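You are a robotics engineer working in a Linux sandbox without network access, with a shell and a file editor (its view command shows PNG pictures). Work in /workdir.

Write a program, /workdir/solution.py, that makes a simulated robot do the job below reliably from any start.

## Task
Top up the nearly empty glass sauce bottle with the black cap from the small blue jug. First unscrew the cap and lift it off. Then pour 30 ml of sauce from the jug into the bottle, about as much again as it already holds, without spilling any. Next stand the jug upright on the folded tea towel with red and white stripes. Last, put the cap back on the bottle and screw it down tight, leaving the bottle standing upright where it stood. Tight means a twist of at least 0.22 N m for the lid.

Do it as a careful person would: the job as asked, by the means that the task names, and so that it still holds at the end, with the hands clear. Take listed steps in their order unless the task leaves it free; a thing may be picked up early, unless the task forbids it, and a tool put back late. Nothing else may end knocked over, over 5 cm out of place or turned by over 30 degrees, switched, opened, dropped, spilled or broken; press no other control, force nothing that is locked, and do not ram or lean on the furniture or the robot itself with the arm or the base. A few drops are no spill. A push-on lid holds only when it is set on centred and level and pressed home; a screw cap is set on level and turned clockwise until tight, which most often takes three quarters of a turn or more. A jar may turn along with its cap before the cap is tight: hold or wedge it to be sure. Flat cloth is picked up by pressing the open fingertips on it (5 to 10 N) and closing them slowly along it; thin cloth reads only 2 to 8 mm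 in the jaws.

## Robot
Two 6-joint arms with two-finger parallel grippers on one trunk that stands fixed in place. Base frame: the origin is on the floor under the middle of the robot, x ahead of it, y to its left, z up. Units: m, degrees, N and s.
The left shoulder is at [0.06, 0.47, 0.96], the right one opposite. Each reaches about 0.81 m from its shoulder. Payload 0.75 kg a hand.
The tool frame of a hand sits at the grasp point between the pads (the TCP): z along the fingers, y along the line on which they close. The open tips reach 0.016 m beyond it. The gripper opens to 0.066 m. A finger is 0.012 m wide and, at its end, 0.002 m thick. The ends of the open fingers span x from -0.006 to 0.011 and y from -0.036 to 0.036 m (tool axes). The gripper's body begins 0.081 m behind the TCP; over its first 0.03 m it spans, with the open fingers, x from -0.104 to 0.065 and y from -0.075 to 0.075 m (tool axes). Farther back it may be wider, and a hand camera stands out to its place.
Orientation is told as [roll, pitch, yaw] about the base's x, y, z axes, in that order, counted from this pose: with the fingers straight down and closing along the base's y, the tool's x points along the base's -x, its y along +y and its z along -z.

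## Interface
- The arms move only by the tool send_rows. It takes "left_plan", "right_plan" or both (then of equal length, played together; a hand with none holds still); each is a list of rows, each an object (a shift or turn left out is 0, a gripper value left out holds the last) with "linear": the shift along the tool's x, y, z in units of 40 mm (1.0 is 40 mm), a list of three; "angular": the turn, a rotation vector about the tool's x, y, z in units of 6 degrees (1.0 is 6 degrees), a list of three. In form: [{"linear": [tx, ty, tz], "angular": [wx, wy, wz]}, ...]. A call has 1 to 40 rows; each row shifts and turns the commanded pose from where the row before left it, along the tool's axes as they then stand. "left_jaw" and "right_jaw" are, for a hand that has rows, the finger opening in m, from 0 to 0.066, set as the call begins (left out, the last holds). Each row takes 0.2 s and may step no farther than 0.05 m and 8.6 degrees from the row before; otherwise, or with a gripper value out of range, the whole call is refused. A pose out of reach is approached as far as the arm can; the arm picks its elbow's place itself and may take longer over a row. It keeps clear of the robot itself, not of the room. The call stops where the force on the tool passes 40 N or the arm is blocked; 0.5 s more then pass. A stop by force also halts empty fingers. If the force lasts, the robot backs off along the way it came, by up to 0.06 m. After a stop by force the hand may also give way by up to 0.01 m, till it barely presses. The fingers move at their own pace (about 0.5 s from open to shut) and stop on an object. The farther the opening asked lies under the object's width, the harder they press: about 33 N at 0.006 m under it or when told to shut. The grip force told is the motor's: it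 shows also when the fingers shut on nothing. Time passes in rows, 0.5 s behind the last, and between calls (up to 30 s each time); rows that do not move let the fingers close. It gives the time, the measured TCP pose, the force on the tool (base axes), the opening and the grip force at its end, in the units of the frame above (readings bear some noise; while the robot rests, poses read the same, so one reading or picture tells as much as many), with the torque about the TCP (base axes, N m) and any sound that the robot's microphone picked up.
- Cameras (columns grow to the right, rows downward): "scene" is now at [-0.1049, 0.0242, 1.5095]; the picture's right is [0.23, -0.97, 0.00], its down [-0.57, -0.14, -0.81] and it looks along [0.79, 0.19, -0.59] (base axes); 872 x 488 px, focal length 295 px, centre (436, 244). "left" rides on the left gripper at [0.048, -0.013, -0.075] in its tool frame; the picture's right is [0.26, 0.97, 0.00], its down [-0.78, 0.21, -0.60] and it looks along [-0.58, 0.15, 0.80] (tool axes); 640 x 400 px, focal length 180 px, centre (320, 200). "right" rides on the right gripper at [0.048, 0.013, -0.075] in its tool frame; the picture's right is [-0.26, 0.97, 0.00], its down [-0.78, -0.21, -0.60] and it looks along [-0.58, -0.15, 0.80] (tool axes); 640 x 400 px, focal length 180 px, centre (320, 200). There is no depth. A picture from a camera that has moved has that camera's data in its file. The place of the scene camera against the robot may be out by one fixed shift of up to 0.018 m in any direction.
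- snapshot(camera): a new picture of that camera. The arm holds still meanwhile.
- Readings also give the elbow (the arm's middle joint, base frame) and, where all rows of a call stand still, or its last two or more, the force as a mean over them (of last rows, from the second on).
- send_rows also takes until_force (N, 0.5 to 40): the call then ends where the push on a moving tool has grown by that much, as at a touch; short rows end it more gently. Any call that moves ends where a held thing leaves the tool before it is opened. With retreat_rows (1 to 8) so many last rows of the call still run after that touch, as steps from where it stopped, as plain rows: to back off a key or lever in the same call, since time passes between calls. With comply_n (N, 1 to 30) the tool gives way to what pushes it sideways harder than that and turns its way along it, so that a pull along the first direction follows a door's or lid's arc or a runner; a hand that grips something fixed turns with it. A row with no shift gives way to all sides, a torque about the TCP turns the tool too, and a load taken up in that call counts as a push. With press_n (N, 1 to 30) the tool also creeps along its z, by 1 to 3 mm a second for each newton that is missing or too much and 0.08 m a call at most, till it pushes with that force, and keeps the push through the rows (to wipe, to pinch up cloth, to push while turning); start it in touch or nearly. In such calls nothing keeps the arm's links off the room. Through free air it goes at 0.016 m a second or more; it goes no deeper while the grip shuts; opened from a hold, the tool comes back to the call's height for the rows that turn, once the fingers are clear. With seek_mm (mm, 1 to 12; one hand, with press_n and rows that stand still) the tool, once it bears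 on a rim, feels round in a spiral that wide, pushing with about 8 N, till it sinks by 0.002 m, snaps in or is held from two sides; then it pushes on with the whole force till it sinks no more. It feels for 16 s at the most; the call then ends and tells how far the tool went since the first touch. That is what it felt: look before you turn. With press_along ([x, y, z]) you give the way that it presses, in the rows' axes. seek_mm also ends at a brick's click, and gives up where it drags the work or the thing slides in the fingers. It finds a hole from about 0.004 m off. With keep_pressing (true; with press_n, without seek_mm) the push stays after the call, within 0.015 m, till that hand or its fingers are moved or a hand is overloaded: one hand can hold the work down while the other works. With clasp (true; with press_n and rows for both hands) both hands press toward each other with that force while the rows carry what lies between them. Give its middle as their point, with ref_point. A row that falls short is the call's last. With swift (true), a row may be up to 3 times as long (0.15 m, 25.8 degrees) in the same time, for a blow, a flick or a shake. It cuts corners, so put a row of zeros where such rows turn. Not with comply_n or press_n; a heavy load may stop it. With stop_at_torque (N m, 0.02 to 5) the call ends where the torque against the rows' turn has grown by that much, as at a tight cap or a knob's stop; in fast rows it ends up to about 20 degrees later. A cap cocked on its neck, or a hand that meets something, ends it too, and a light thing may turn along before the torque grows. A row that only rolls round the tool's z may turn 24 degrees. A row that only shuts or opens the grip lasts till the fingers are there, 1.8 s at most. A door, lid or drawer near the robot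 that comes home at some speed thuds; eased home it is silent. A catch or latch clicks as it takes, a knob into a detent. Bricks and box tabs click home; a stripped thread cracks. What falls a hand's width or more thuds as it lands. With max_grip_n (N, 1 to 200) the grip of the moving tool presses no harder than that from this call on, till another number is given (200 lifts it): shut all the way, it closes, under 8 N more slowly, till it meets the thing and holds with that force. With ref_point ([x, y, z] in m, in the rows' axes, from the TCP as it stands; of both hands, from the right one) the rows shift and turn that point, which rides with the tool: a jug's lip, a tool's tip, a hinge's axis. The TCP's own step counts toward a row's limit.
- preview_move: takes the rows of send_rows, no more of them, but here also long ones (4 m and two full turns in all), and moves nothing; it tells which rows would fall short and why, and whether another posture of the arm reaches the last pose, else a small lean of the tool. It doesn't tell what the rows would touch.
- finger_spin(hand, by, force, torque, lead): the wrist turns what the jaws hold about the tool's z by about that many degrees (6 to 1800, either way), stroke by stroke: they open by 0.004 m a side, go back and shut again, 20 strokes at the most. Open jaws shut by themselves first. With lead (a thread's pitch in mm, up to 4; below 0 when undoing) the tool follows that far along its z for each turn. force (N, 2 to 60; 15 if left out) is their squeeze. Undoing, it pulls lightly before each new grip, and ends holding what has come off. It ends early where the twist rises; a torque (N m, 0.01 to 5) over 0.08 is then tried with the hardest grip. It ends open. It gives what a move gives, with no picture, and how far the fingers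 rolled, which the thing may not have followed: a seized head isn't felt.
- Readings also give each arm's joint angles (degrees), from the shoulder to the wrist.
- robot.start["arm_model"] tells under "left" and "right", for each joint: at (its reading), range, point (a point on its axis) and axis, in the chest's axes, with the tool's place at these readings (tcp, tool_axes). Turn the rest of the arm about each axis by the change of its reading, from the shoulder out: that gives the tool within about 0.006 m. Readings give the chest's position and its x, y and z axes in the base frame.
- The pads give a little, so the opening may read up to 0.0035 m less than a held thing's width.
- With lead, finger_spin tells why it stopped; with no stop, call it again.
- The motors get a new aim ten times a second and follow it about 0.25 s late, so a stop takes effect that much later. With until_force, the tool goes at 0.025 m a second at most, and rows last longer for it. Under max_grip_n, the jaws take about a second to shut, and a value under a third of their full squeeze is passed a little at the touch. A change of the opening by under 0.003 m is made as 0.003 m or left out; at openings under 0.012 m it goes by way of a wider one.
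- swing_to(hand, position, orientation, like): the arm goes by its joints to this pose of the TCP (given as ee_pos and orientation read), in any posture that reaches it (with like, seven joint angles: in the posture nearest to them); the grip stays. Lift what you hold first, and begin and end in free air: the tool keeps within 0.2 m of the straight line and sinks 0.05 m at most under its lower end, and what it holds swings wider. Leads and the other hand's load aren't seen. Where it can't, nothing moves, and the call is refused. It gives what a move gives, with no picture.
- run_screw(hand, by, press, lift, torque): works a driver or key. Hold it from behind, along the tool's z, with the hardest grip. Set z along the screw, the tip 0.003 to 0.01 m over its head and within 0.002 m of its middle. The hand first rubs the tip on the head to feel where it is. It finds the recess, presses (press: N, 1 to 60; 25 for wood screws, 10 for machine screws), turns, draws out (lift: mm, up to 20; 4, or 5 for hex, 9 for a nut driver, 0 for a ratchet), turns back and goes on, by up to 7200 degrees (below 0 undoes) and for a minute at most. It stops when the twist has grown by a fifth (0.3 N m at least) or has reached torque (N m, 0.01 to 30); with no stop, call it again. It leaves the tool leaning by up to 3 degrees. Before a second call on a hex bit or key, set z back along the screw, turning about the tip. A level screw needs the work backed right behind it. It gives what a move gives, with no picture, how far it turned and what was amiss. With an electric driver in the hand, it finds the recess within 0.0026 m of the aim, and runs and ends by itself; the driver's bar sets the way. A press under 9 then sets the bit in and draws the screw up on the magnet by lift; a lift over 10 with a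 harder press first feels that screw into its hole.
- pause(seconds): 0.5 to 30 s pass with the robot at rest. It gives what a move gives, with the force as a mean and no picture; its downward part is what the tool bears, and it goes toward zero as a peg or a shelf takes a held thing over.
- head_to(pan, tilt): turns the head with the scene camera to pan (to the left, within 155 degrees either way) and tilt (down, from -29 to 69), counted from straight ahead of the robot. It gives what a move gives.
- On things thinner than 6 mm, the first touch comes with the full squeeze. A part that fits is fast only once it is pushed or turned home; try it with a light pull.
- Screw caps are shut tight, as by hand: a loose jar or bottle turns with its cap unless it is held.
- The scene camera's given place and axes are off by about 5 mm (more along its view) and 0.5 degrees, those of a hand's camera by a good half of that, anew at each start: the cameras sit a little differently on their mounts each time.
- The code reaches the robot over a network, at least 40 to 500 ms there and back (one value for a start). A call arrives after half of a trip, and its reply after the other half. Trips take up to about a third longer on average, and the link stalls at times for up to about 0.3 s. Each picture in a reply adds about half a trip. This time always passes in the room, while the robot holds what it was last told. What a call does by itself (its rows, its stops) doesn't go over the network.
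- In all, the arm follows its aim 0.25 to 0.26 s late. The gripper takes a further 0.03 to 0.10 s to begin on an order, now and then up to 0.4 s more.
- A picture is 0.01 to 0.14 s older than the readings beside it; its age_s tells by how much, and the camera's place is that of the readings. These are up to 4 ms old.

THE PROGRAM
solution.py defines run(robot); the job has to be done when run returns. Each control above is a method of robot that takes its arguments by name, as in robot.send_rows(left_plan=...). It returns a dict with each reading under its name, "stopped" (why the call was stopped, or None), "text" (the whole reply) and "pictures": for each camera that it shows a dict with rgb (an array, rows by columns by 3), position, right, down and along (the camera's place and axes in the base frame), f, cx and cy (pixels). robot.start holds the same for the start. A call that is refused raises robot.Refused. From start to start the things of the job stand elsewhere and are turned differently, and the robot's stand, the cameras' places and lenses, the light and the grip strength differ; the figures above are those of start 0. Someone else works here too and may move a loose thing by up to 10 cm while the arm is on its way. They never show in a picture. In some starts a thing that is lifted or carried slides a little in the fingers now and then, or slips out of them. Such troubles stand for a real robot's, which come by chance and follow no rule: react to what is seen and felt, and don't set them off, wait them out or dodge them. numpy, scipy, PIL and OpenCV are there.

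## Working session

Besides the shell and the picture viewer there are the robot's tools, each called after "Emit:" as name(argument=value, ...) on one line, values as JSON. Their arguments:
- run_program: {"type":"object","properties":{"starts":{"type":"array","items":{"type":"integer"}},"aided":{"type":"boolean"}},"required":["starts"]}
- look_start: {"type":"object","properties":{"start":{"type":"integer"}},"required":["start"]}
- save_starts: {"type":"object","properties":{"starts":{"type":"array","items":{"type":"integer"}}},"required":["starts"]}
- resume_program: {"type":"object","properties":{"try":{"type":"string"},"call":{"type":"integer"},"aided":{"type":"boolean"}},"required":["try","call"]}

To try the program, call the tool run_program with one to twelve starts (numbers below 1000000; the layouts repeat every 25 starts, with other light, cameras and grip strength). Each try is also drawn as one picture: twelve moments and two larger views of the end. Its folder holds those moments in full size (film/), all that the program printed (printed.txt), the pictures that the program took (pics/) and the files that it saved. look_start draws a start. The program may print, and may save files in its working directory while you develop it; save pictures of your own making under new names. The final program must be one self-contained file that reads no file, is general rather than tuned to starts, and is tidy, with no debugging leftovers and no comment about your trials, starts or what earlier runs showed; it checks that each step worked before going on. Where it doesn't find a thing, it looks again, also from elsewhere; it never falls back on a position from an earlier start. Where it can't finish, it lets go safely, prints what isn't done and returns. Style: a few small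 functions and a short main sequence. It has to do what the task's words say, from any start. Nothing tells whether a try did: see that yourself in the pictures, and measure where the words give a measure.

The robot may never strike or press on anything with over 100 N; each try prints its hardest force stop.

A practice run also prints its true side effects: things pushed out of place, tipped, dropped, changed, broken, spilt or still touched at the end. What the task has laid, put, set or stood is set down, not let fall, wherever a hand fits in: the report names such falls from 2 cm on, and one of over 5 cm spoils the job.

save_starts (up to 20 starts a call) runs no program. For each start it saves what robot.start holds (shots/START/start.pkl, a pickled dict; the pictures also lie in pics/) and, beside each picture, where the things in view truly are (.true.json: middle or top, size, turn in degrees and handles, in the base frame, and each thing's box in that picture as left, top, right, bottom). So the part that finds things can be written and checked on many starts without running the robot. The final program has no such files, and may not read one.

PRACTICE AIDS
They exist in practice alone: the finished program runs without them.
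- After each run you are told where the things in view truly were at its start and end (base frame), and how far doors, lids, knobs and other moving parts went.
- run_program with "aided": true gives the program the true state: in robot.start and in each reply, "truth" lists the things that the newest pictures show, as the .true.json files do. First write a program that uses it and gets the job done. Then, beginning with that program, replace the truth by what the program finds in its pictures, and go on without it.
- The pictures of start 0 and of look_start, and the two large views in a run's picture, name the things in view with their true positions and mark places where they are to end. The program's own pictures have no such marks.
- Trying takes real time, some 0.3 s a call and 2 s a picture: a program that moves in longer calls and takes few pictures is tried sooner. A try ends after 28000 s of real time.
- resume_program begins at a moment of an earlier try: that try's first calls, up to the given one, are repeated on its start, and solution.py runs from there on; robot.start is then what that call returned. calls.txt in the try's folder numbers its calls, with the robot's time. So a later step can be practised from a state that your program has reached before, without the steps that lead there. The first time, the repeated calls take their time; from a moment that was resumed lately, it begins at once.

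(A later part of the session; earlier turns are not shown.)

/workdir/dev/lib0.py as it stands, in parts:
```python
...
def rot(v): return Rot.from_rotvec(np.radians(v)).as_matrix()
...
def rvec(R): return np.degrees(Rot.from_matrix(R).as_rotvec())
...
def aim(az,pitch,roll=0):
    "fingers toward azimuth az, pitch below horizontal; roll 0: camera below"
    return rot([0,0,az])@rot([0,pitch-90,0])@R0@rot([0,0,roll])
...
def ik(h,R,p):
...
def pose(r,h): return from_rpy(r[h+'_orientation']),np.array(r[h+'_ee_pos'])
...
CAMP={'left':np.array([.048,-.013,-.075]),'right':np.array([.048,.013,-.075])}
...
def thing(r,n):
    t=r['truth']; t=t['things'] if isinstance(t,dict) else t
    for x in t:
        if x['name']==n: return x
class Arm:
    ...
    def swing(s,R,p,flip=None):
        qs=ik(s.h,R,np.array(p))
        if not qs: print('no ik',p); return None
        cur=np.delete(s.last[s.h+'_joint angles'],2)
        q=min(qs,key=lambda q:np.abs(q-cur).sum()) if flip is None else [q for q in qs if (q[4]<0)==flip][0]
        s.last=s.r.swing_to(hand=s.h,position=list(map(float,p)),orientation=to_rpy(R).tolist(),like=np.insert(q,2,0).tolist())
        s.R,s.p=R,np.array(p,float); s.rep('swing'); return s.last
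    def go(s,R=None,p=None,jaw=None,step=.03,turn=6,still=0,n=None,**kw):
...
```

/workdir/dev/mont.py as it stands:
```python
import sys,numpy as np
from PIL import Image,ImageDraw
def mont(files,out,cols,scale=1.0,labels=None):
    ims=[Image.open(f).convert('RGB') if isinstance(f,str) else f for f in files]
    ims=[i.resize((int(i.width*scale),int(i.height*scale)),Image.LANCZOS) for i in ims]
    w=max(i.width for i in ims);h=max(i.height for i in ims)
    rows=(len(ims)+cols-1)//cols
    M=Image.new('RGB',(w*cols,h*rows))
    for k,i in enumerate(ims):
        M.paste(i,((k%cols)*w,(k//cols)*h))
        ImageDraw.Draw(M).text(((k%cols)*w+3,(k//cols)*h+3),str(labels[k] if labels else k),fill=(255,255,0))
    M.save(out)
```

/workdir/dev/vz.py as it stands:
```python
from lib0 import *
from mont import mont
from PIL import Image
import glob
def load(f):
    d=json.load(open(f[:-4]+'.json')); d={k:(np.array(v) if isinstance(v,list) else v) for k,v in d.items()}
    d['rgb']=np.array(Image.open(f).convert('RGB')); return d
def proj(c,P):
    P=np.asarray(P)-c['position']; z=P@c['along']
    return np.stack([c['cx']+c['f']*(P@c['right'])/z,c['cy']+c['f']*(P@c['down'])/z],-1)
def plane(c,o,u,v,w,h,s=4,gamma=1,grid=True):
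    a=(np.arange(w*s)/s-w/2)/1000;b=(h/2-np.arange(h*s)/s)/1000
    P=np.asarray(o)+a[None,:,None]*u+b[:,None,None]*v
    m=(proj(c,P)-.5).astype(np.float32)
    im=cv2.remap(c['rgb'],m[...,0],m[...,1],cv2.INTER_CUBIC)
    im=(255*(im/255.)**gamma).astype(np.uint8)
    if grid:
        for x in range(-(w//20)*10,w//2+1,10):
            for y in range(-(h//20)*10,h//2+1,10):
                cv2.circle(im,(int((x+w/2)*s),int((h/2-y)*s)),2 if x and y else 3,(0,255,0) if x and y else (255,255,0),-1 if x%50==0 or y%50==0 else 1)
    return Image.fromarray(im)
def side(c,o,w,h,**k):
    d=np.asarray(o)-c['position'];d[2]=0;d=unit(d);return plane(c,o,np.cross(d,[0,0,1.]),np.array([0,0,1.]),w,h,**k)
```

```bash
cd /workdir; python3 - <<'E'
import re
t=open('runs/004_start7/printed.txt').read().replace('\n    qerr',' qerr').split('\n')
for l in t:
    if 'qerr' in l: print(re.sub(r' M \[.*?None \[\]','',l).replace('go left',''))
E
cd dev; python3 -c "
from vz import *
f=sorted(glob.glob('../runs/004_start7/pics/*.png'));f=[x for x in f if '000_' not in x and 'scene' not in x]
mont([side(load(x),[.3,.17,1.24],280,260,s=2,gamma=.6) for x in f],'/tmp/m.png',3)"
```

```text
swing left t 1.9 p [0.2997 0.172  1.1455] err [-0.3  2.  -4.5] [0.4 0.4 0.3] F [-10.2, 12.5, -11.1] qerr [-0.2 -0.2  1.1  0.1 -0.3  0.1]
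 t 8.1 p [0.3006 0.1704 1.1459] err [ 0.6  0.4 -4.1] [0.7 0.4 0.5] F [-4.3, 6.1, -3.8] qerr [-0.   0.3  0.4 -0.2  0.1  0.4]
 t 14.1 p [0.3004 0.1694 1.1453] err [ 0.4 -0.6 -4.7] [ 0.6  0.4 -0.5] F [-5.1, 7.5, -4.8] qerr [ 0.1  0.4  0.3  0.  -0.  -0.5]
 t 15.8 p [0.3006 0.1694 1.1452] err [ 0.6 -0.6 -4.8] [ 0.6  0.4 -0.6] F [-1.7, 2.5, -1.0] qerr [ 0.1  0.4  0.3 -0.1 -0.  -0.6]
 t 19.6 p [0.3007 0.1695 1.1453] err [ 0.7 -0.5 -4.7] [ 0.7  0.4 -0.5] F [-1.1, 0.4, 1.5] qerr [ 0.1  0.5  0.3 -0.1 -0.  -0.5]
 t 23.4 p [0.3005 0.1693 1.1452] err [ 0.5 -0.7 -4.8] [0.6 0.5 0.3] F [-6.5, 8.8, -10.1] qerr [-0.   0.5  0.2  0.1  0.1  0.3]
 t 28.4 p [0.4225 0.1053 1.1416] err [  2.5  -4.7 -18.4] [1.9 1.8 0.3] F [11.7, -12.9, 9.3] qerr [ 0.3  2.1 -0.3 -0.5  0.8  0.6]
 t 29.2 p [0.4222 0.1062 1.1497] err [  2.2  -3.8 -20.3] [1.7 1.7 0.2] F [-2.0, 1.8, -8.7] qerr [ 0.3  1.6  0.8 -0.3  0.   0.5]
 t 30.2 p [0.4208 0.1074 1.1636] err [  0.8  -2.6 -16.4] [1.3 1.3 0.2] F [-6.2, 4.7, -9.3] qerr [ 0.3  1.1  1.1 -0.3 -0.   0.5]
 t 31.1 p [0.4193 0.1091 1.1824] err [-0.7 -0.9 -7.6] [0.7 0.7 0.2] F [-10.7, 9.6, -11.7] qerr [ 0.2  0.3  0.6 -0.3  0.2  0.4]
 t 32.0 p [0.4193 0.1097 1.1936] err [-0.7 -0.3 -6.4] [0.6 0.6 0.2] F [-12.9, 11.7, -13.5] qerr [ 0.2  0.1  0.8 -0.2 -0.   0.4]
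 t 32.9 p [0.4194 0.1097 1.1937] err [-0.6 -0.3 -6.3] [0.6 0.6 0.3] F [-11.6, 10.2, -12.9] qerr [ 0.2  0.2  0.7 -0.2  0.1  0.4]
 t 33.8 p [0.4214 0.1076 1.1819] err [ 1.4 -2.4 -8.1] [0.9 0.9 0.3] F [5.1, -5.1, 7.7] qerr [ 0.2  1.  -0.3 -0.2  0.6  0.4]
 t 34.7 p [0.4229 0.1061 1.1661] err [  2.9  -3.9 -13.9] [1.4 1.4 0.2] F [9.7, -9.9, 8.7] qerr [ 0.2  1.7 -0.3 -0.2  0.7  0.4]
 t 35.6 p [0.424  0.1049 1.1502] err [  4.   -5.1 -19.8] [1.8 1.8 0.2] F [12.9, -13.4, 9.6] qerr [ 0.2  2.2 -0.2 -0.2  0.5  0.4]
 t 36.5 p [0.4244 0.1047 1.1378] err [  4.4  -5.3 -22.2] [2.  2.1 0.2] F [13.5, -14.5, 9.2] qerr [ 0.2  2.6 -0.3 -0.2  0.6  0.4]
 t 37.5 p [0.4287 0.1092 1.138 ] err [  3.7  -5.8 -22. ] [2.  2.  0.2] F [12.7, -12.9, 6.7] qerr [ 0.3  2.5 -0.1 -0.4  0.6  0.5]
 t 38.4 p [0.4336 0.1145 1.1381] err [  3.6  -5.5 -21.9] [1.9 2.  0.2] F [9.7, -10.4, 3.4] qerr [ 0.3  2.3 -0.  -0.5  0.5  0.6]
 t 39.3 p [0.4385 0.1201 1.1384] err [  3.5  -4.9 -21.6] [1.9 2.  0.2] F [9.7, -9.7, 3.8] qerr [ 0.3  2.3  0.  -0.3  0.4  0.5]
 t 40.2 p [0.4354 0.1169 1.1384] err [  5.4  -3.1 -21.6] [1.9 2.  0.2] F [12.5, -10.5, 6.4] qerr [-0.2  2.3 -0.  -0.1  0.5 -0. ]
 t 41.1 p [0.4307 0.1119 1.1386] err [  5.7  -3.1 -21.4] [1.9 2.  0.2] F [14.6, -12.4, 9.4] qerr [-0.1  2.4 -0.1 -0.1  0.5  0.1]
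 t 42.0 p [0.4254 0.1066 1.1385] err [  5.4  -3.4 -21.5] [1.9 2.  0.2] F [12.8, -11.9, 7.4] qerr [-0.1  2.3 -0.  -0.   0.5  0.1]
 t 42.9 p [0.4265 0.1051 1.1463] err [  1.5   0.1 -13.7] [1.1 1.3 0.2] F [-6.2, 7.1, -10.3] qerr [-0.1  0.8  0.8 -0.   0.1  0.1]
 t 43.8 p [0.4299 0.1015 1.1535] err [-0.1  1.5 -6.5] [0.6 0.7 0.2] F [-11.7, 12.5, -10.7] qerr [-0.1  0.2  0.6 -0.   0.2  0.1]
 t 44.7 p [0.435  0.0964 1.1533] err [ 0.   1.4 -6.7] [0.6 0.7 0.1] F [-11.9, 12.9, -11.0] qerr [-0.1  0.1  0.6 -0.   0.2  0.1]
 t 45.6 p [0.4342 0.0973 1.1453] err [  4.2  -2.7 -14.7] [1.4 1.5 0.1] F [9.7, -9.1, 8.2] qerr [-0.1  1.8 -0.5 -0.1  0.7  0.1]
 t 46.5 p [0.4308 0.1004 1.138 ] err [  5.8  -4.6 -22. ] [2.  2.  0.2] F [15.6, -14.4, 10.1] qerr [-0.1  2.6 -0.5 -0.1  0.8  0.1]
 t 47.5 p [0.4253 0.1056 1.1382] err [  5.3  -4.4 -21.8] [2.  2.  0.2] F [15.0, -13.9, 9.4] qerr [-0.1  2.6 -0.3 -0.1  0.6  0.1]
pause left t 53.1 p [0.4247 0.106  1.1385] err [  4.7  -4.  -21.5] [2.  2.  0.2] F [10.8, -9.9, 5.4] qerr [ 0.   2.4 -0.1 -0.1  0.5  0.2]
pause left t 73.8 p [0.4235 0.1064 1.1418] err [  3.5  -3.6 -18.2] [1.6 1.6 0.2] F [5.9, -5.7, 1.6] qerr [ 0.   1.9  0.1 -0.1  0.4  0.2]
 t 74.8 p [0.4208 0.1095 1.1492] err [  0.8  -0.5 -10.8] [0.8 0.8 0.2] F [-8.0, 8.9, -9.4] qerr [ 0.   0.4  1.  -0.1 -0.3  0.2]
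 t 75.7 p [0.4193 0.1104 1.1536] err [-0.7  0.4 -6.4] [0.4 0.5 0.1] F [-12.6, 11.4, -11.1] qerr [ 0.  -0.1  1.1 -0.  -0.4  0.2]
 t 76.6 p [0.4197 0.1102 1.1533] err [-0.3  0.2 -6.7] [0.4 0.5 0.1] F [-12.8, 12.5, -11.8] qerr [ 0.   0.   1.1 -0.  -0.4  0.1]
 t 77.5 p [0.4225 0.1076 1.146 ] err [  2.5  -2.4 -14. ] [1.4 1.5 0.1] F [8.7, -9.9, 9.0] qerr [ 0.   1.5 -0.2 -0.   0.7  0.1]
 t 78.4 p [0.425  0.1056 1.138 ] err [  5.   -4.4 -22. ] [2.  2.1 0.2] F [15.0, -14.5, 10.0] qerr [ 0.   2.4 -0.2 -0.1  0.7  0.2]
 t 79.3 p [0.4244 0.1055 1.1379] err [  4.4  -4.5 -22.1] [1.8 2.  0.2] F [13.4, -14.5, 8.4] qerr [ 0.   2.3  0.1 -0.   0.4  0.2]
```

View /tmp/m.png

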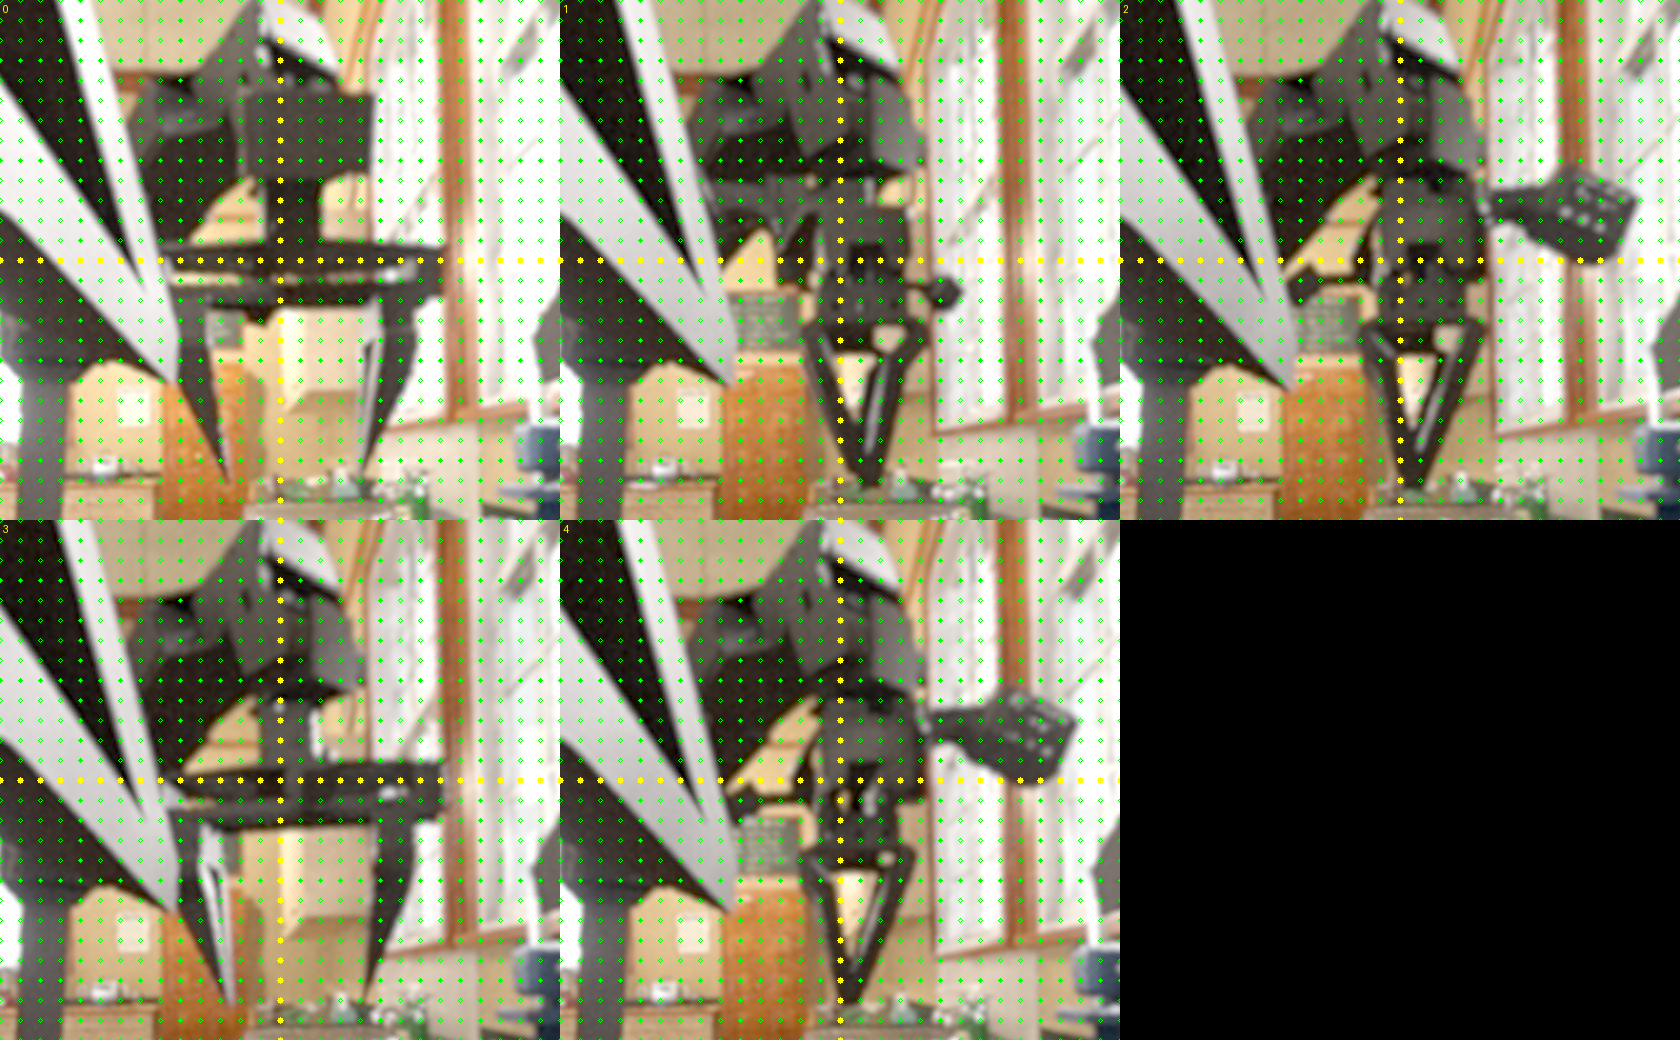

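```bash
cd /workdir; cat >> dev/lib0.py <<'E'
def dirv(az): return np.array([np.cos(np.radians(az)),np.sin(np.radians(az)),0])
def qnear(h,R,p,q):
    qs=ik(h,R,np.array(p)); return min(qs,key=lambda a:np.abs(a-q).sum()) if qs else None
def settle(A,R,p,n=5,tol=.0012,**kw):
    p=np.array(p,float); rep=A.rep; A.rep=lambda t:0
    Rm,pm=pose(A.last,A.h)
    A.go(R@Rm.T@A.R,p+(A.p-pm),**kw)
    for i in range(n):
        Rm,pm=pose(A.last,A.h)
        if np.linalg.norm(pm-p)<tol and np.linalg.norm(rvec(R@Rm.T))<.6 or A.last['stopped']: break
        A.go(R@Rm.T@A.R,A.p+(p-pm))
    A.rep=rep
    Rm,pm=pose(A.last,A.h); print('settle',A.h,i,((pm-p)*1000).round(1),rvec(Rm@R.T).round(1),A.last['stopped'])
E
cat > dev/e3.py <<'E'
def run(robot):
    L=Arm(robot,'left');Rr=Arm(robot,'right')
    J=np.array(thing(robot.start,'cream jug')['centre']);B=np.array(thing(robot.start,'hot sauce bottle')['centre'])
    def view(A,T,az,el,dist,pit=None,roll=0,swing=False):
        # camera at dist from T, looking along az, el
        R=aim(az,el+45 if pit is None else pit,roll); d=dirv(az)*np.cos(np.radians(el))-[0,0,np.sin(np.radians(el))]
        p=T-d*dist-R@CAMP[A.h]
        if not ik(A.h,R,p): print('no',az,el); return
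        if swing: A.swing(R,p+[0,0,.1])
        settle(A,R,p,n=1); robot.snapshot(camera=A.h)
    if J[0]<.4:
        view(Rr,J,70,10,.2,swing=True)
        for az,el in ((50,10),(30,5),(15,0),(10,-5)): view(Rr,J,az,el,.18,pit=40)
        view(Rr,J,20,25,.19);view(Rr,J,50,35,.19)
        settle(Rr,aim(60,70),[.3,-.2,1.2],n=1)
        view(L,J,-45,50,.2,swing=True); view(L,J,-45,80,.18,pit=105);view(L,J,-45,88,.16,pit=100);view(L,J,-90,60,.19);view(L,J,-90,40,.2);view(L,J,-20,40,.2)
    else:
        view(Rr,B,70,10,.2,swing=True)
        for az,el in ((70,-5),(50,-5),(30,-5),(10,-5),(10,20),(40,20),(70,20)): view(Rr,B,az,el,.17,pit=35+el)
        view(Rr,B+[0,0,.07],50,0,.14,pit=45)
        view(Rr,B+[0,0,.07],50,30,.14,pit=75)
E
cat dev/lib0.py dev/e3.py > solution.py
```

```text
(no output)
```

Emit:
run_program(starts=[3,28,19], aided=true)

```text
start 3: the program ran to its end; ended at 49 s after 34 calls; force stops 0; side effects: none; picture: runs/005_start3/film.png
truly, at the start (base frame, m): hot sauce bottle middle [0.571, 0.138, 0.999], turned -119.0 degrees; cream jug middle [0.34, 0.187, 0.965], turned -86.0 degrees; folded tea towel middle [0.401, -0.012, 0.923], turned -97.0 degrees; lid middle [0.571, 0.138, 1.078], turned -119.0 degrees; empty seltzer can middle [0.368, 0.55, 0.976], turned -90.0 degrees; date stamp middle [0.344, 0.34, 0.954], turned -90.0 degrees; empty seltzer can middle [0.368, 0.635, 0.976], turned -90.0 degrees; empty seltzer can middle [0.368, 0.72, 0.976], turned -90.0 degrees; label card middle [0.504, 0.37, 0.916], turned 0.0 degrees; can crusher ram middle [0.628, 0.6, 1.134], slid to -0.0 (shut 0.0, open 0.126); can crusher lever middle [0.675, 0.556, 1.301], turned to -0.0 degrees (shut 0.0, open 115.0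)
truly, at the end (base frame, m): hot sauce bottle middle [0.571, 0.138, 0.999], turned -119.0 degrees; cream jug middle [0.339, 0.188, 0.965], turned -87.0 degrees; folded tea towel middle [0.401, -0.012, 0.923], turned -97.0 degrees; lid middle [0.571, 0.138, 1.078], turned -119.0 degrees; date stamp middle [0.344, 0.34, 0.954], turned -90.0 degrees; label card middle [0.504, 0.37, 0.916], turned 0.0 degrees; empty seltzer can middle [0.368, 0.55, 0.976], turned -90.0 degrees; returns cupboard drawer middle [0.489, 0.32, 0.751], slid to 0.0 (shut 0.0, open 0.42); empty seltzer can middle [0.368, 0.635, 0.976], turned -90.0 degrees; empty carton middle [0.7, 0.2, 1.032], turned -90.0 degrees
truly, parts that move: can crusher ram slides from 0 (shut) to 126 (open) mm: -0 at the start, -0 to -0 on the way, -0 at the end; can crusher lever turns from 0 (shut) to 115 (open) degrees: -0 at the start, -0 to -0 on the way, -0 at the end; returns cupboard drawer slides from 0 (shut) to 420 (open) mm: 0 at the start, 0 to 0 on the way, 0 at the end
swing right t 2.2 p [0.3128 0.0718 1.0558] err [ -0.2  -3.  -10. ] [-1.3  0.8 -0.2] F [-9.7, -19.0, -6.9] M [-0.3, 0.12, 0.05] w 0.0661 0.0 q [63.7, 26.9, 0.0, 58.9, 4.2, 61.0, -7.0] None []
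settle right 0 [-0.7  0.2 -1.3] [ 0.3 -0.4  0.1] None
settle right 0 [ 0.2 -0.6 -1. ] [-0.4  0.   0.2] None
settle right 0 [-1.   1.1  0.9] [ 0.1 -0.2  0. ] None
settle right 0 [ 0.3  0.7 -0.5] [-0.1 -0.1 -0.4] None
no 10 -5
no 20 25
no 50 35
settle right 0 [ 0.3 -1.6  4.5] [0.3 0.1 0.3] None
swing left t 24.6 p [0.2876 0.2597 1.1355] err [ 0.1  1.8 -3.8] [0.3 0.4 0.4] F [-10.6, 9.5, -12.0] M [-0.28, -0.32, 0.03] w 0.0661 0.0 q [42.8, -4.2, 0.0, 80.5, -0.1, 109.2, -1.9] None []
settle left 0 [ 0.  -0.6 -0.8] [ 0.1  0.1 -0.1] None
settle left 0 [ 0.9 -1.2  0.9] [0.3 0.3 0. ] None
settle left 0 [-0.6 -0.3  0.1] [-0.2 -0.1 -0.3] None
settle left 0 [1.2 0.9 0.1] [0.  0.1 0. ] None
settle left 0 [-0.5  1.5 -0.4] [-0.4 -0.   0.5] None
settle left 0 [-0.7  0.3  0.6] [ 0.7 -0.2  0.1] None

start 28: the program ran to its end; ended at 37 s after 34 calls; force stops 0; side effects: none; picture: runs/005_start28/film.png
truly, at the start (base frame, m): hot sauce bottle middle [0.571, 0.138, 0.999], turned -119.0 degrees; cream jug middle [0.34, 0.187, 0.965], turned -86.0 degrees; folded tea towel middle [0.401, -0.012, 0.923], turned -97.0 degrees; lid middle [0.571, 0.138, 1.078], turned -119.0 degrees; empty seltzer can middle [0.368, 0.55, 0.976], turned -90.0 degrees; date stamp middle [0.344, 0.34, 0.954], turned -90.0 degrees; empty seltzer can middle [0.368, 0.635, 0.976], turned -90.0 degrees; empty seltzer can middle [0.368, 0.72, 0.976], turned -90.0 degrees; label card middle [0.504, 0.37, 0.916], turned 0.0 degrees; can crusher ram middle [0.628, 0.6, 1.134], slid to -0.0 (shut 0.0, open 0.126); can crusher lever middle [0.675, 0.556, 1.301], turned to -0.0 degrees (shut 0.0, open 115.0)
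truly, at the end (base frame, m): hot sauce bottle middle [0.571, 0.138, 0.999], turned -119.0 degrees; cream jug middle [0.338, 0.189, 0.965], turned -89.0 degrees; folded tea towel middle [0.401, -0.012, 0.923], turned -97.0 degrees; lid middle [0.571, 0.138, 1.078], turned -119.0 degrees; date stamp middle [0.344, 0.34, 0.954], turned -90.0 degrees; label card middle [0.504, 0.37, 0.916], turned 0.0 degrees; empty seltzer can middle [0.368, 0.55, 0.976], turned -90.0 degrees; returns cupboard drawer middle [0.489, 0.32, 0.751], slid to 0.0 (shut 0.0, open 0.42); empty seltzer can middle [0.368, 0.635, 0.976], turned -90.0 degrees
truly, parts that move: can crusher ram slides from 0 (shut) to 126 (open) mm: -0 at the start, -0 to -0 on the way, -0 at the end; can crusher lever turns from 0 (shut) to 115 (open) degrees: -0 at the start, -0 to -0 on the way, -0 at the end; returns cupboard drawer slides from 0 (shut) to 420 (open) mm: 0 at the start, 0 to 0 on the way, 0 at the end
swing right t 2.1 p [0.3128 0.0715 1.0555] err [ -0.2  -3.3 -10.3] [-1.4  0.6 -0.2] F [-9.1, -18.3, -7.0] M [-0.35, 0.12, 0.02] w 0.066 0.2 q [63.8, 26.8, 0.0, 59.1, 3.8, 60.8, -6.8] None []
settle right 0 [ 0.1 -0.  -1.5] [0.3 0.1 0. ] None
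settle right 0 [-0.7 -0.4 -2.5] [-0.5 -0.2 -0.2] None
settle right 0 [1.4 0.3 0.6] [ 0.  -0.2 -0.6] None
settle right 0 [ 0.2  2.  -1.5] [ 0.1  0.  -0. ] None
no 10 -5
no 20 25
no 50 35
settle right 0 [-0.1 -0.2  5.3] [ 0.2  0.1 -0.1] None
swing left t 19.0 p [0.288  0.2598 1.1362] err [ 0.5  1.9 -3.1] [0.4 0.5 0.4] F [-10.2, 10.2, -12.4] M [-0.2, -0.4, 0.04] w 0.066 0.1 q [42.7, -4.1, 0.0, 80.3, -0.1, 109.4, -2.0] None []
settle left 0 [-0.4 -1.2 -2.5] [ 0.2  0.1 -0.2] None
settle left 0 [ 1.4 -0.6 -0.4] [-0. -0.  0.] None
settle left 0 [ 0.5 -1.1 -0.7] [-0.1 -0.1  0. ] None
settle left 0 [ 0.4 -0.6  0.1] [ 0.   0.2 -0. ] None
settle left 0 [-0.3  2.1  2.8] [-0.3 -0.2  0.2] None
settle left 0 [-2.2  0.1  0.2] [0.7 0.2 0.5] None

start 19: the program ran to its end; ended at 24 s after 31 calls; force stops 0; side effects: none; picture: runs/005_start19/film.png
truly, at the start (base frame, m): hot sauce bottle middle [0.359, 0.035, 0.999], turned 102.0 degrees; cream jug middle [0.53, 0.115, 0.965], turned -147.0 degrees; folded tea towel middle [0.355, -0.142, 0.923], turned 73.0 degrees; lid middle [0.359, 0.035, 1.078], turned 102.0 degrees; empty seltzer can middle [0.368, 0.45, 0.976], turned -90.0 degrees; empty seltzer can middle [0.368, 0.535, 0.976], turned -90.0 degrees; empty seltzer can middle [0.368, 0.62, 0.976], turned -90.0 degrees; date stamp middle [0.291, 0.24, 0.954], turned -90.0 degrees; can crusher ram middle [0.628, 0.5, 1.134], slid to -0.0 (shut 0.0, open 0.126); label card middle [0.451, 0.27, 0.916], turned 0.0 degrees; can crusher lever middle [0.675, 0.456, 1.301], turned to -0.0 degrees (shut 0.0, open 115.0)
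truly, at the end (base frame, m): hot sauce bottle middle [0.359, 0.035, 0.999], turned 102.0 degrees; cream jug middle [0.53, 0.115, 0.965], turned -147.0 degrees; folded tea towel middle [0.355, -0.142, 0.923], turned 73.0 degrees; lid middle [0.359, 0.035, 1.078], turned 102.0 degrees; empty seltzer can middle [0.368, 0.45, 0.976], turned -90.0 degrees; empty seltzer can middle [0.368, 0.535, 0.976], turned -90.0 degrees; empty seltzer can middle [0.368, 0.62, 0.976], turned -90.0 degrees; date stamp middle [0.291, 0.24, 0.954], turned -90.0 degrees; can crusher ram middle [0.628, 0.5, 1.134], slid to -0.0 (shut 0.0, open 0.126); label card middle [0.451, 0.27, 0.916], turned 0.0 degrees; returns cupboard drawer middle [0.489, 0.22, 0.751], slid to 0.0 (shut 0.0, open 0.42); empty carton middle [0.7, -0.015, 1.032], turned -90.0 degrees; empty carton middle [0.7, -0.13, 1.032], turned -90.0 degrees; empty carton middle [0.7, 0.1, 1.032], turned -90.0 degrees; can crusher lever middle [0.675, 0.456, 1.301], turned to -0.0 degrees (shut 0.0, open 115.0)
truly, parts that move: can crusher ram slides from 0 (shut) to 126 (open) mm: -0 at the start, -0 to -0 on the way, -0 at the end; can crusher lever turns from 0 (shut) to 115 (open) degrees: -0 at the start, -0 to -0 on the way, -0 at the end; returns cupboard drawer slides from 0 (shut) to 420 (open) mm: 0 at the start, 0 to 0 on the way, 0 at the end
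swing right t 1.9 p [ 0.331  -0.0812  1.0926] err [-1.  -4.  -7.2] [-1.3  0.6 -0.3] F [-9.3, -11.4, -5.4] M [-0.34, 0.21, 0.04] w 0.0659 0.1 q [50.7, 1.7, 0.0, 88.2, 12.3, 58.7, -22.4] None []
settle right 0 [-0.4  0.4 -0.7] [ 0.3 -0.1 -0. ] None
settle right 0 [ 1.3 -0.1 -0.1] [ 0.1  0.4 -0.6] None
settle right 0 [ 13.8  -5.2 -16. ] [-1.4  1.5  8.6] None
settle right 0 [ 35.1 -24.3 -16.5] [-1.3  1.8 28. ] None
settle right 0 [ 48.6 -50.8 -17.2] [-1.2  2.  47.8] None
settle right 0 [ 47.7 -52.6 -50.7] [ 13.4 -19.9  47. ] None
settle right 0 [ 25.6 -20.  -50.6] [ 17.6 -15.5  17.3] None
settle right 0 [-11.1  -3.5 -51.7] [ 20.3  -9.9 -12.5] None
settle right 0 [ -1.  -31.4 -77.5] [10.3 -7.3  7.1] None
settle right 0 [   0.7  -29.6 -105.9] [ 34.5 -25.2   6.7] None
```

```bash
cd /workdir/dev; python3 -c "
from vz import *
B=np.array([.359,.035,.999])
for az,el,pit in ((70,-5,30),(50,-5,30),(30,-5,30),(10,-5,30)):
    R=aim(az,pit); d=dirv(az)*np.cos(np.radians(el))-[0,0,np.sin(np.radians(el))]
    p=B-d*.17-R@CAMP['right']; print(p.round(3),np.round(ik('right',R,p)))
f=sorted(glob.glob('../runs/005_start28/pics/*.png'));f=[x for x in f if '000_' not in x and 'scene' not in x]
g=sorted(glob.glob('../runs/005_start19/pics/*.png'));g=[x for x in g if '000_' not in x and 'scene' not in x]
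mont(f+g[:5],'/tmp/m.png',4,.7)"
```

```text
[ 0.344 -0.045  0.988] [[  49.    7.  116.   94.   18. -105.]
 [  49.    7.  116.  -86.  -18.   75.]]
[ 0.317 -0.035  0.988] [[  64.    5.  118. -102.   13.  110.]
 [  64.    5.  118.   78.  -13.  -70.]]
[ 0.296 -0.016  0.988] [[ 77.  12. 109. -79.  40. 103.]
 [ 77.  12. 109. 101. -40. -77.]]
[0.282 0.008 0.988] [[ 83.  24.  90. -67.  65. 104.]
 [ 83.  24.  90. 113. -65. -76.]]
```

View /tmp/m.png

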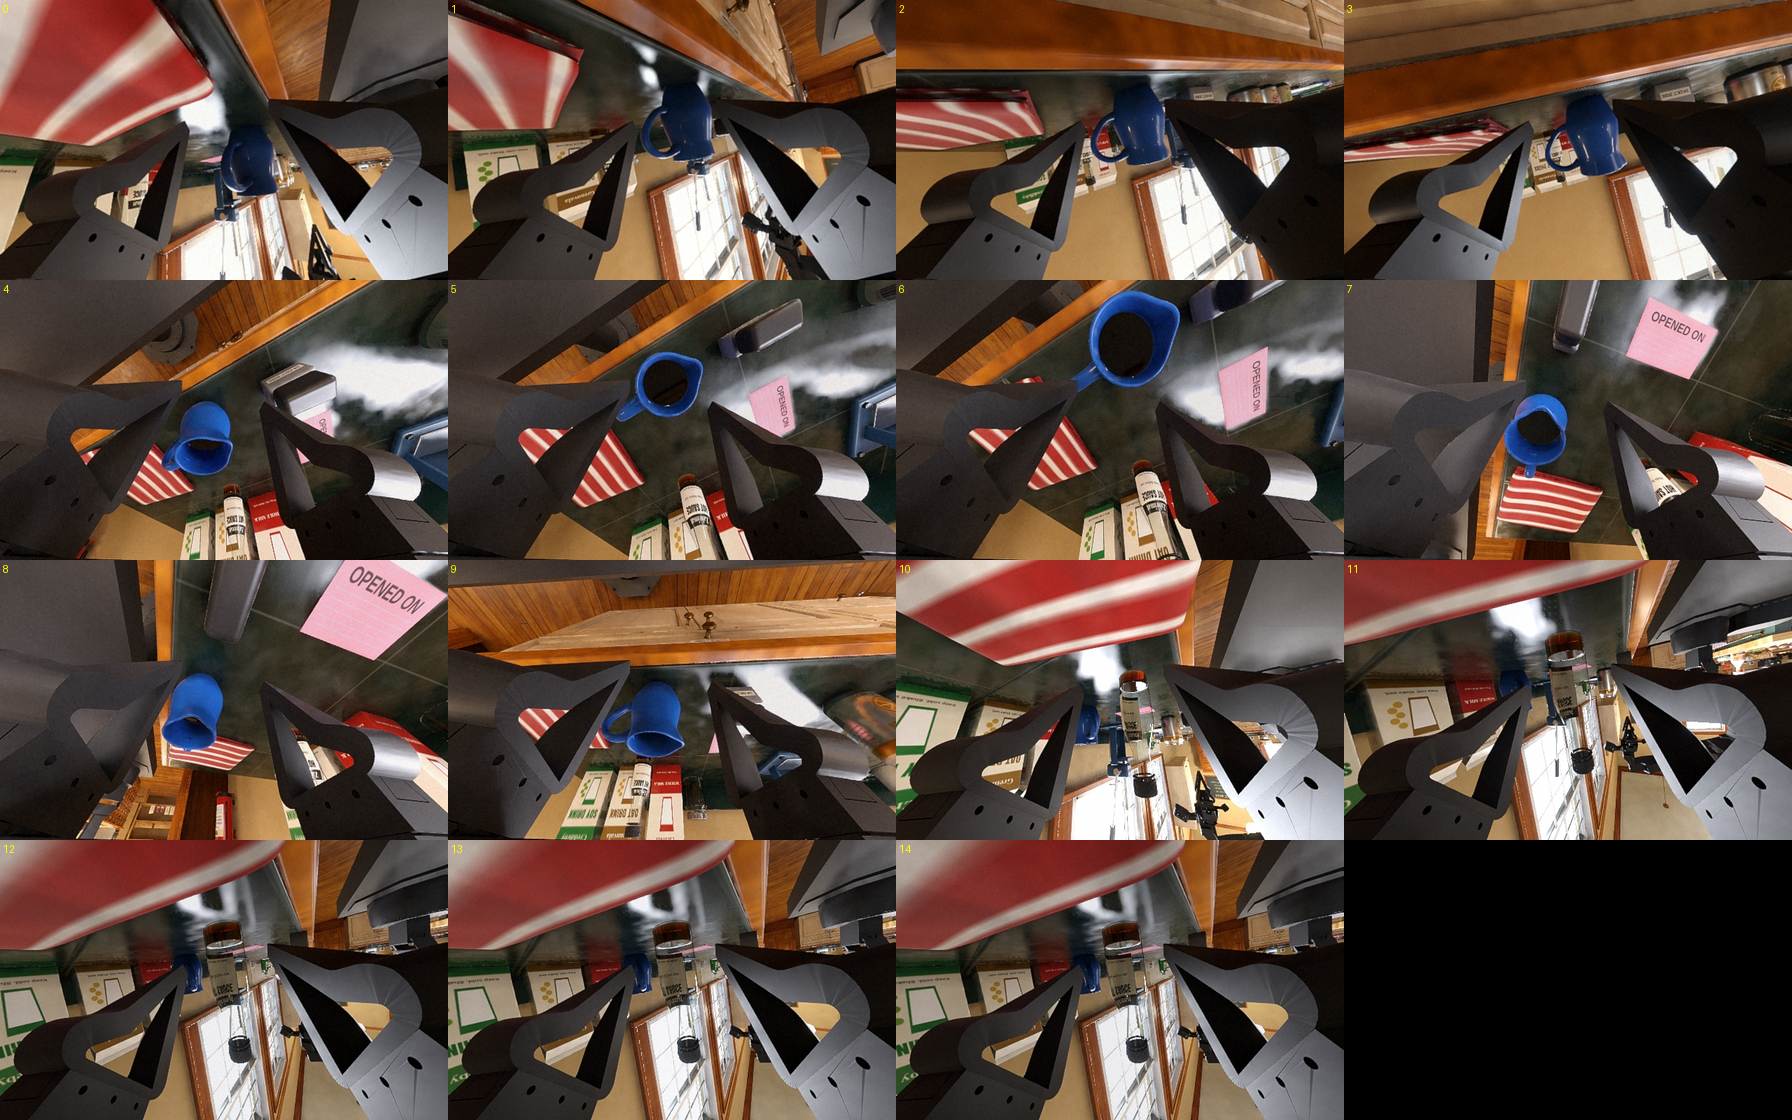

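```bash
cd /workdir/dev; cat > fitjug.py <<'E'
from vz import *
from scipy.optimize import least_squares
from scipy import ndimage as ndi
TH=np.radians(np.arange(0,360,7.5))
def shape(s):
    zs=[0,s[0],s[1],s[2],s[3],s[4],100]; rs=s[5:12]
    sp,z0,wid,dz=s[12:16]
    ang=np.abs((np.degrees(TH)+180)%360-180)
    bump=np.clip(1-ang/wid,0,1); bump=np.sin(bump*np.pi/2)**2
    rings=[]
    for z,r in zip(zs,rs):
        k=np.clip((z-z0)/(100-z0),0,1)**s[24]
        rr=r+sp*k*bump
        rings.append(np.stack([rr*np.cos(TH),rr*np.sin(TH),z+dz*k*bump],1))
    H=[np.vstack(x) for x in zip(rings,rings[1:])]
    P=np.array([[-26,s[16]],[s[17],s[18]],[s[19],s[20]],[-34,s[21]]])
    t=np.linspace(0,1,15)[:,None]; C=(1-t)**3*P[0]+3*t*(1-t)**2*P[1]+3*t*t*(1-t)*P[2]+t**3*P[3]
    T=np.gradient(C,axis=0);T/=np.linalg.norm(T,axis=1)[:,None]
    a=TH[::4];hr=[]
    for c,d in zip(C,T):
        hr.append(np.stack([c[0]-d[1]*s[22]*np.cos(a),s[23]*np.sin(a),c[1]+d[0]*s[22]*np.cos(a)],1))
    H+=[np.vstack(x) for x in zip(hr,hr[1:])]
    return [h/1000 for h in H]
def sd(c,H,R,p,pts):
    out=np.full(len(pts),1e9)
    for h in H:
        u=proj(c,h@R.T+p); idx=cv2.convexHull(u.astype(np.float32),returnPoints=False)[:,0]; u=u[idx]
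        e=np.roll(u,-1,0)-u; n=np.stack([e[:,1],-e[:,0]],1); n/=np.linalg.norm(n,axis=1)[:,None]+1e-9
        out=np.minimum(out,(pts@n.T-(u*n).sum(1)).max(1))
    return out
def blue(rgb):
    f=rgb.astype(np.float32); return (f[...,2]-np.maximum(f[...,0],f[...,1]*.9))/(f[...,2]+15)
def contour(c,ctr):
    b=cv2.resize(cv2.GaussianBlur(blue(c['rgb']),(0,0),.6),None,fx=3,fy=3,interpolation=cv2.INTER_CUBIC)
    m=(b>.16).astype(np.uint8); n,l,st,ce=cv2.connectedComponentsWithStats(m)
    k=1+np.argmax(st[1:,4]/(np.linalg.norm(ce[1:]/3-ctr,axis=1)+20)**2)
    cs,_=cv2.findContours((l==k).astype(np.uint8),cv2.RETR_LIST,cv2.CHAIN_APPROX_NONE)
    return (np.vstack([x[::5,0] for x in cs if len(x)>120])+.5)/3
if __name__=='__main__':
    f=[x for r in ('003_start3','005_start3','005_start28') for x in sorted(glob.glob(f'../runs/{r}/pics/*.png')) if '000_' not in x and 'scene' not in x and not ('003_s' in x and ('008' in x or '010' in x))]
    J=np.array([.34,.187,.915]);RJ=rot([0,0,94])
    C=[load(x) for x in f];PT=[contour(c,proj(c,J+[0,0,.05])) for c in C]
    s=np.array([17,36,60,82,91, 27.5,33.5,37.5,33,28,29,30, 10,78,45,0, 83,-80,115,-95,40,28,4,7,1.3])
    def pz(x): return rot(x[3:])@RJ,J+x[:3]/1000
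    X=[np.zeros(6) for c in C]
    def fitpose(i,H,sc):
        return least_squares(lambda x:np.r_[sd(C[i],H,*pz(x),PT[i]),x[3:]/3],X[i],loss='cauchy',f_scale=sc,diff_step=None,x_scale=1,max_nfev=15).x
    H=shape(s)
    for sc in (8,3,1): X=[fitpose(i,H,sc) for i in range(len(C))]
    s0=s.copy()
    for it in range(8):
        H=shape(s);Hs=[shape(s+.05*e) for e in np.eye(len(s))]
        A=np.zeros((len(s),)*2);b=np.zeros(len(s));tot=[]
        for i,c in enumerate(C):
            r=sd(c,H,*pz(X[i]),PT[i]); w=1/(1+(r/.7)**2); tot.append(np.median(abs(r)))
            Js=np.array([(sd(c,h,*pz(X[i]),PT[i])-r)/.05 for h in Hs]).T
            Jp=np.array([(sd(c,H,*pz(X[i]+.05*e),PT[i])-r)/.05 for e in np.eye(6)]).T
            App=Jp.T@(w[:,None]*Jp)+np.diag([0,0,0,.1,.1,.1]);Asp=Js.T@(w[:,None]*Jp)
            A+=Js.T@(w[:,None]*Js)-Asp@np.linalg.solve(App,Asp.T); b+=Js.T@(w*r)-Asp@np.linalg.solve(App,Jp.T@(w*r)+np.r_[0,0,0,.1*X[i][3:]])
        s=s-np.linalg.solve(A+np.eye(len(s))*.5,b+.02*(s-s0))
        H=shape(s);X=[fitpose(i,H,.7) for i in range(len(C))]
        print(np.mean(tot).round(3),s.round(1).tolist())
    ims=[]
    for i,c in enumerate(C):
        print(f[i][-25:],X[i].round(1))
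        u=proj(c,J+[0,0,.05]+X[i][:3]/1000);g=np.stack(np.meshgrid(np.arange(360)/2-90+u[0],np.arange(360)/2-90+u[1]),-1).astype(np.float32)
        im=cv2.remap(c['rgb'],g[...,0]-.5,g[...,1]-.5,cv2.INTER_CUBIC); d=sd(c,H,*pz(X[i]),g.reshape(-1,2)).reshape(360,360)
        im[abs(d)<.25]=(255,255,0); ims.append(Image.fromarray(im))
    mont(ims[:3]+ims[4:15:2]+ims[-3:],'/tmp/m.png',4,1.2); print(np.vstack(H).min(0),np.vstack(H).max(0))
E
time python3 fitjug.py
```

```text
1.415 [17.2, 36.5, 60.4, 81.6, 91.2, 27.2, 33.2, 37.3, 32.7, 27.8, 29.2, 29.8, 8.7, 77.9, 40.5, 0.6, 82.2, -79.7, 112.7, -94.5, 40.8, 26.9, 3.7, 7.0, 1.2]
1.17 [17.1, 36.6, 60.5, 80.8, 90.9, 27.1, 33.1, 37.2, 32.5, 27.9, 29.3, 29.8, 7.8, 78.1, 37.3, 1.3, 81.7, -79.2, 110.8, -94.6, 41.5, 26.0, 3.5, 7.0, 1.1]
1.102 [16.8, 36.7, 60.5, 80.3, 90.9, 26.9, 32.9, 37.2, 32.4, 27.9, 29.4, 29.9, 7.4, 78.3, 33.9, 1.9, 81.3, -78.7, 109.5, -94.6, 41.9, 25.5, 3.4, 7.1, 1.2]
1.034 [16.9, 36.6, 60.6, 79.6, 90.9, 26.8, 32.8, 37.1, 32.3, 28.0, 29.5, 29.9, 7.4, 78.3, 32.8, 1.9, 81.2, -78.3, 108.4, -94.5, 42.2, 25.2, 3.3, 7.2, 1.4]
0.994 [16.8, 36.5, 60.8, 79.3, 90.9, 26.7, 32.7, 37.2, 32.2, 28.0, 29.6, 30.0, 7.4, 78.1, 32.1, 1.9, 81.2, -77.9, 108.1, -94.3, 42.3, 25.2, 3.3, 7.3, 1.3]
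0.979 [16.6, 36.4, 60.9, 79.1, 91.0, 26.7, 32.6, 37.2, 32.1, 28.1, 29.6, 30.0, 7.3, 78.1, 31.9, 2.0, 81.2, -77.7, 107.8, -94.3, 42.3, 25.1, 3.2, 7.3, 1.3]
0.971 [16.2, 36.2, 60.9, 79.1, 91.0, 26.6, 32.4, 37.2, 32.1, 28.1, 29.6, 30.0, 7.3, 78.0, 31.8, 2.0, 81.1, -77.3, 107.6, -94.2, 42.4, 25.0, 3.2, 7.4, 1.3]
0.967 [15.8, 36.2, 60.8, 79.1, 91.0, 26.6, 32.3, 37.2, 32.0, 28.1, 29.6, 30.0, 7.3, 77.9, 31.7, 1.9, 81.1, -77.0, 107.6, -94.2, 42.6, 25.0, 3.2, 7.4, 1.2]
_start3/pics/002_left.png [ 4.2 15.8  8.9 -0.6 -0.4 -2.2]
_start3/pics/004_left.png [ 0.7 13.2  8.6 -1.5  0.1 -1.7]
start3/pics/017_right.png [11.3  0.2 -4.1 -2.9  2.8 -2.9]
start3/pics/020_right.png [ 6.8  1.1 -9.6 -3.5  3.4 -1.8]
start3/pics/005_right.png [ -7.7 -26.7  15.  -29.1  12.7  13.3]
start3/pics/008_right.png [ 6.8  4.5 -2.4 -2.   3.2 -1.8]
start3/pics/012_right.png [ 6.4  3.6 -6.5 -1.2 -3.4 13.8]
start3/pics/015_right.png [  4.3   8.6 -11.   -2.7   1.1   1.5]
_start3/pics/023_left.png [-22.6  22.5  13.6   2.9  49.1 -23.1]
_start3/pics/027_left.png [ 1.2 15.1  7.8 -1.3 -0.3 -2. ]
_start3/pics/031_left.png [ 7.3 18.7  5.5  1.  -2.4 -2.7]
_start3/pics/035_left.png [-0.2 20.3  5.4  1.7 -0.7 -1.6]
_start3/pics/038_left.png [-0.1 18.7  4.7 -0.8 -0.5 -3. ]
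_start3/pics/042_left.png [-5.3 17.8  6.  -0.6 -2.9  1.2]
tart28/pics/004_right.png [ -8.4 -27.3  14.4 -34.1  13.4  12.5]
tart28/pics/008_right.png [ 6.1  6.7 -6.4 -2.7  3.9 -2.3]
tart28/pics/011_right.png [ -0.9   0.7  -2.9  -4.2 -10.1  14.2]
tart28/pics/015_right.png [  6.7  11.3 -14.7  -2.5  -0.1   3.8]
start28/pics/022_left.png [-28.3  20.4  11.8   1.9  50.3 -24.9]
start28/pics/026_left.png [-4.1 19.9  6.4  2.1 -0.5 -2. ]
start28/pics/029_left.png [ 4.6 13.8  4.7 -1.7 -4.5 -3.3]
start28/pics/033_left.png [-7.7 22.7  6.1 -1.1  0.4 -3. ]
start28/pics/036_left.png [-6.3 23.8  3.8 -0.1 -0.1 -5.2]
start28/pics/040_left.png [-10.9  15.6   3.5  -0.9  -2.   -1.3]
[-0.07538082 -0.03719193  0.        ] [0.03737058 0.03719193 0.10188748]
real	1m3.828s
user	1m12.131s
sys	0m3.655s
```

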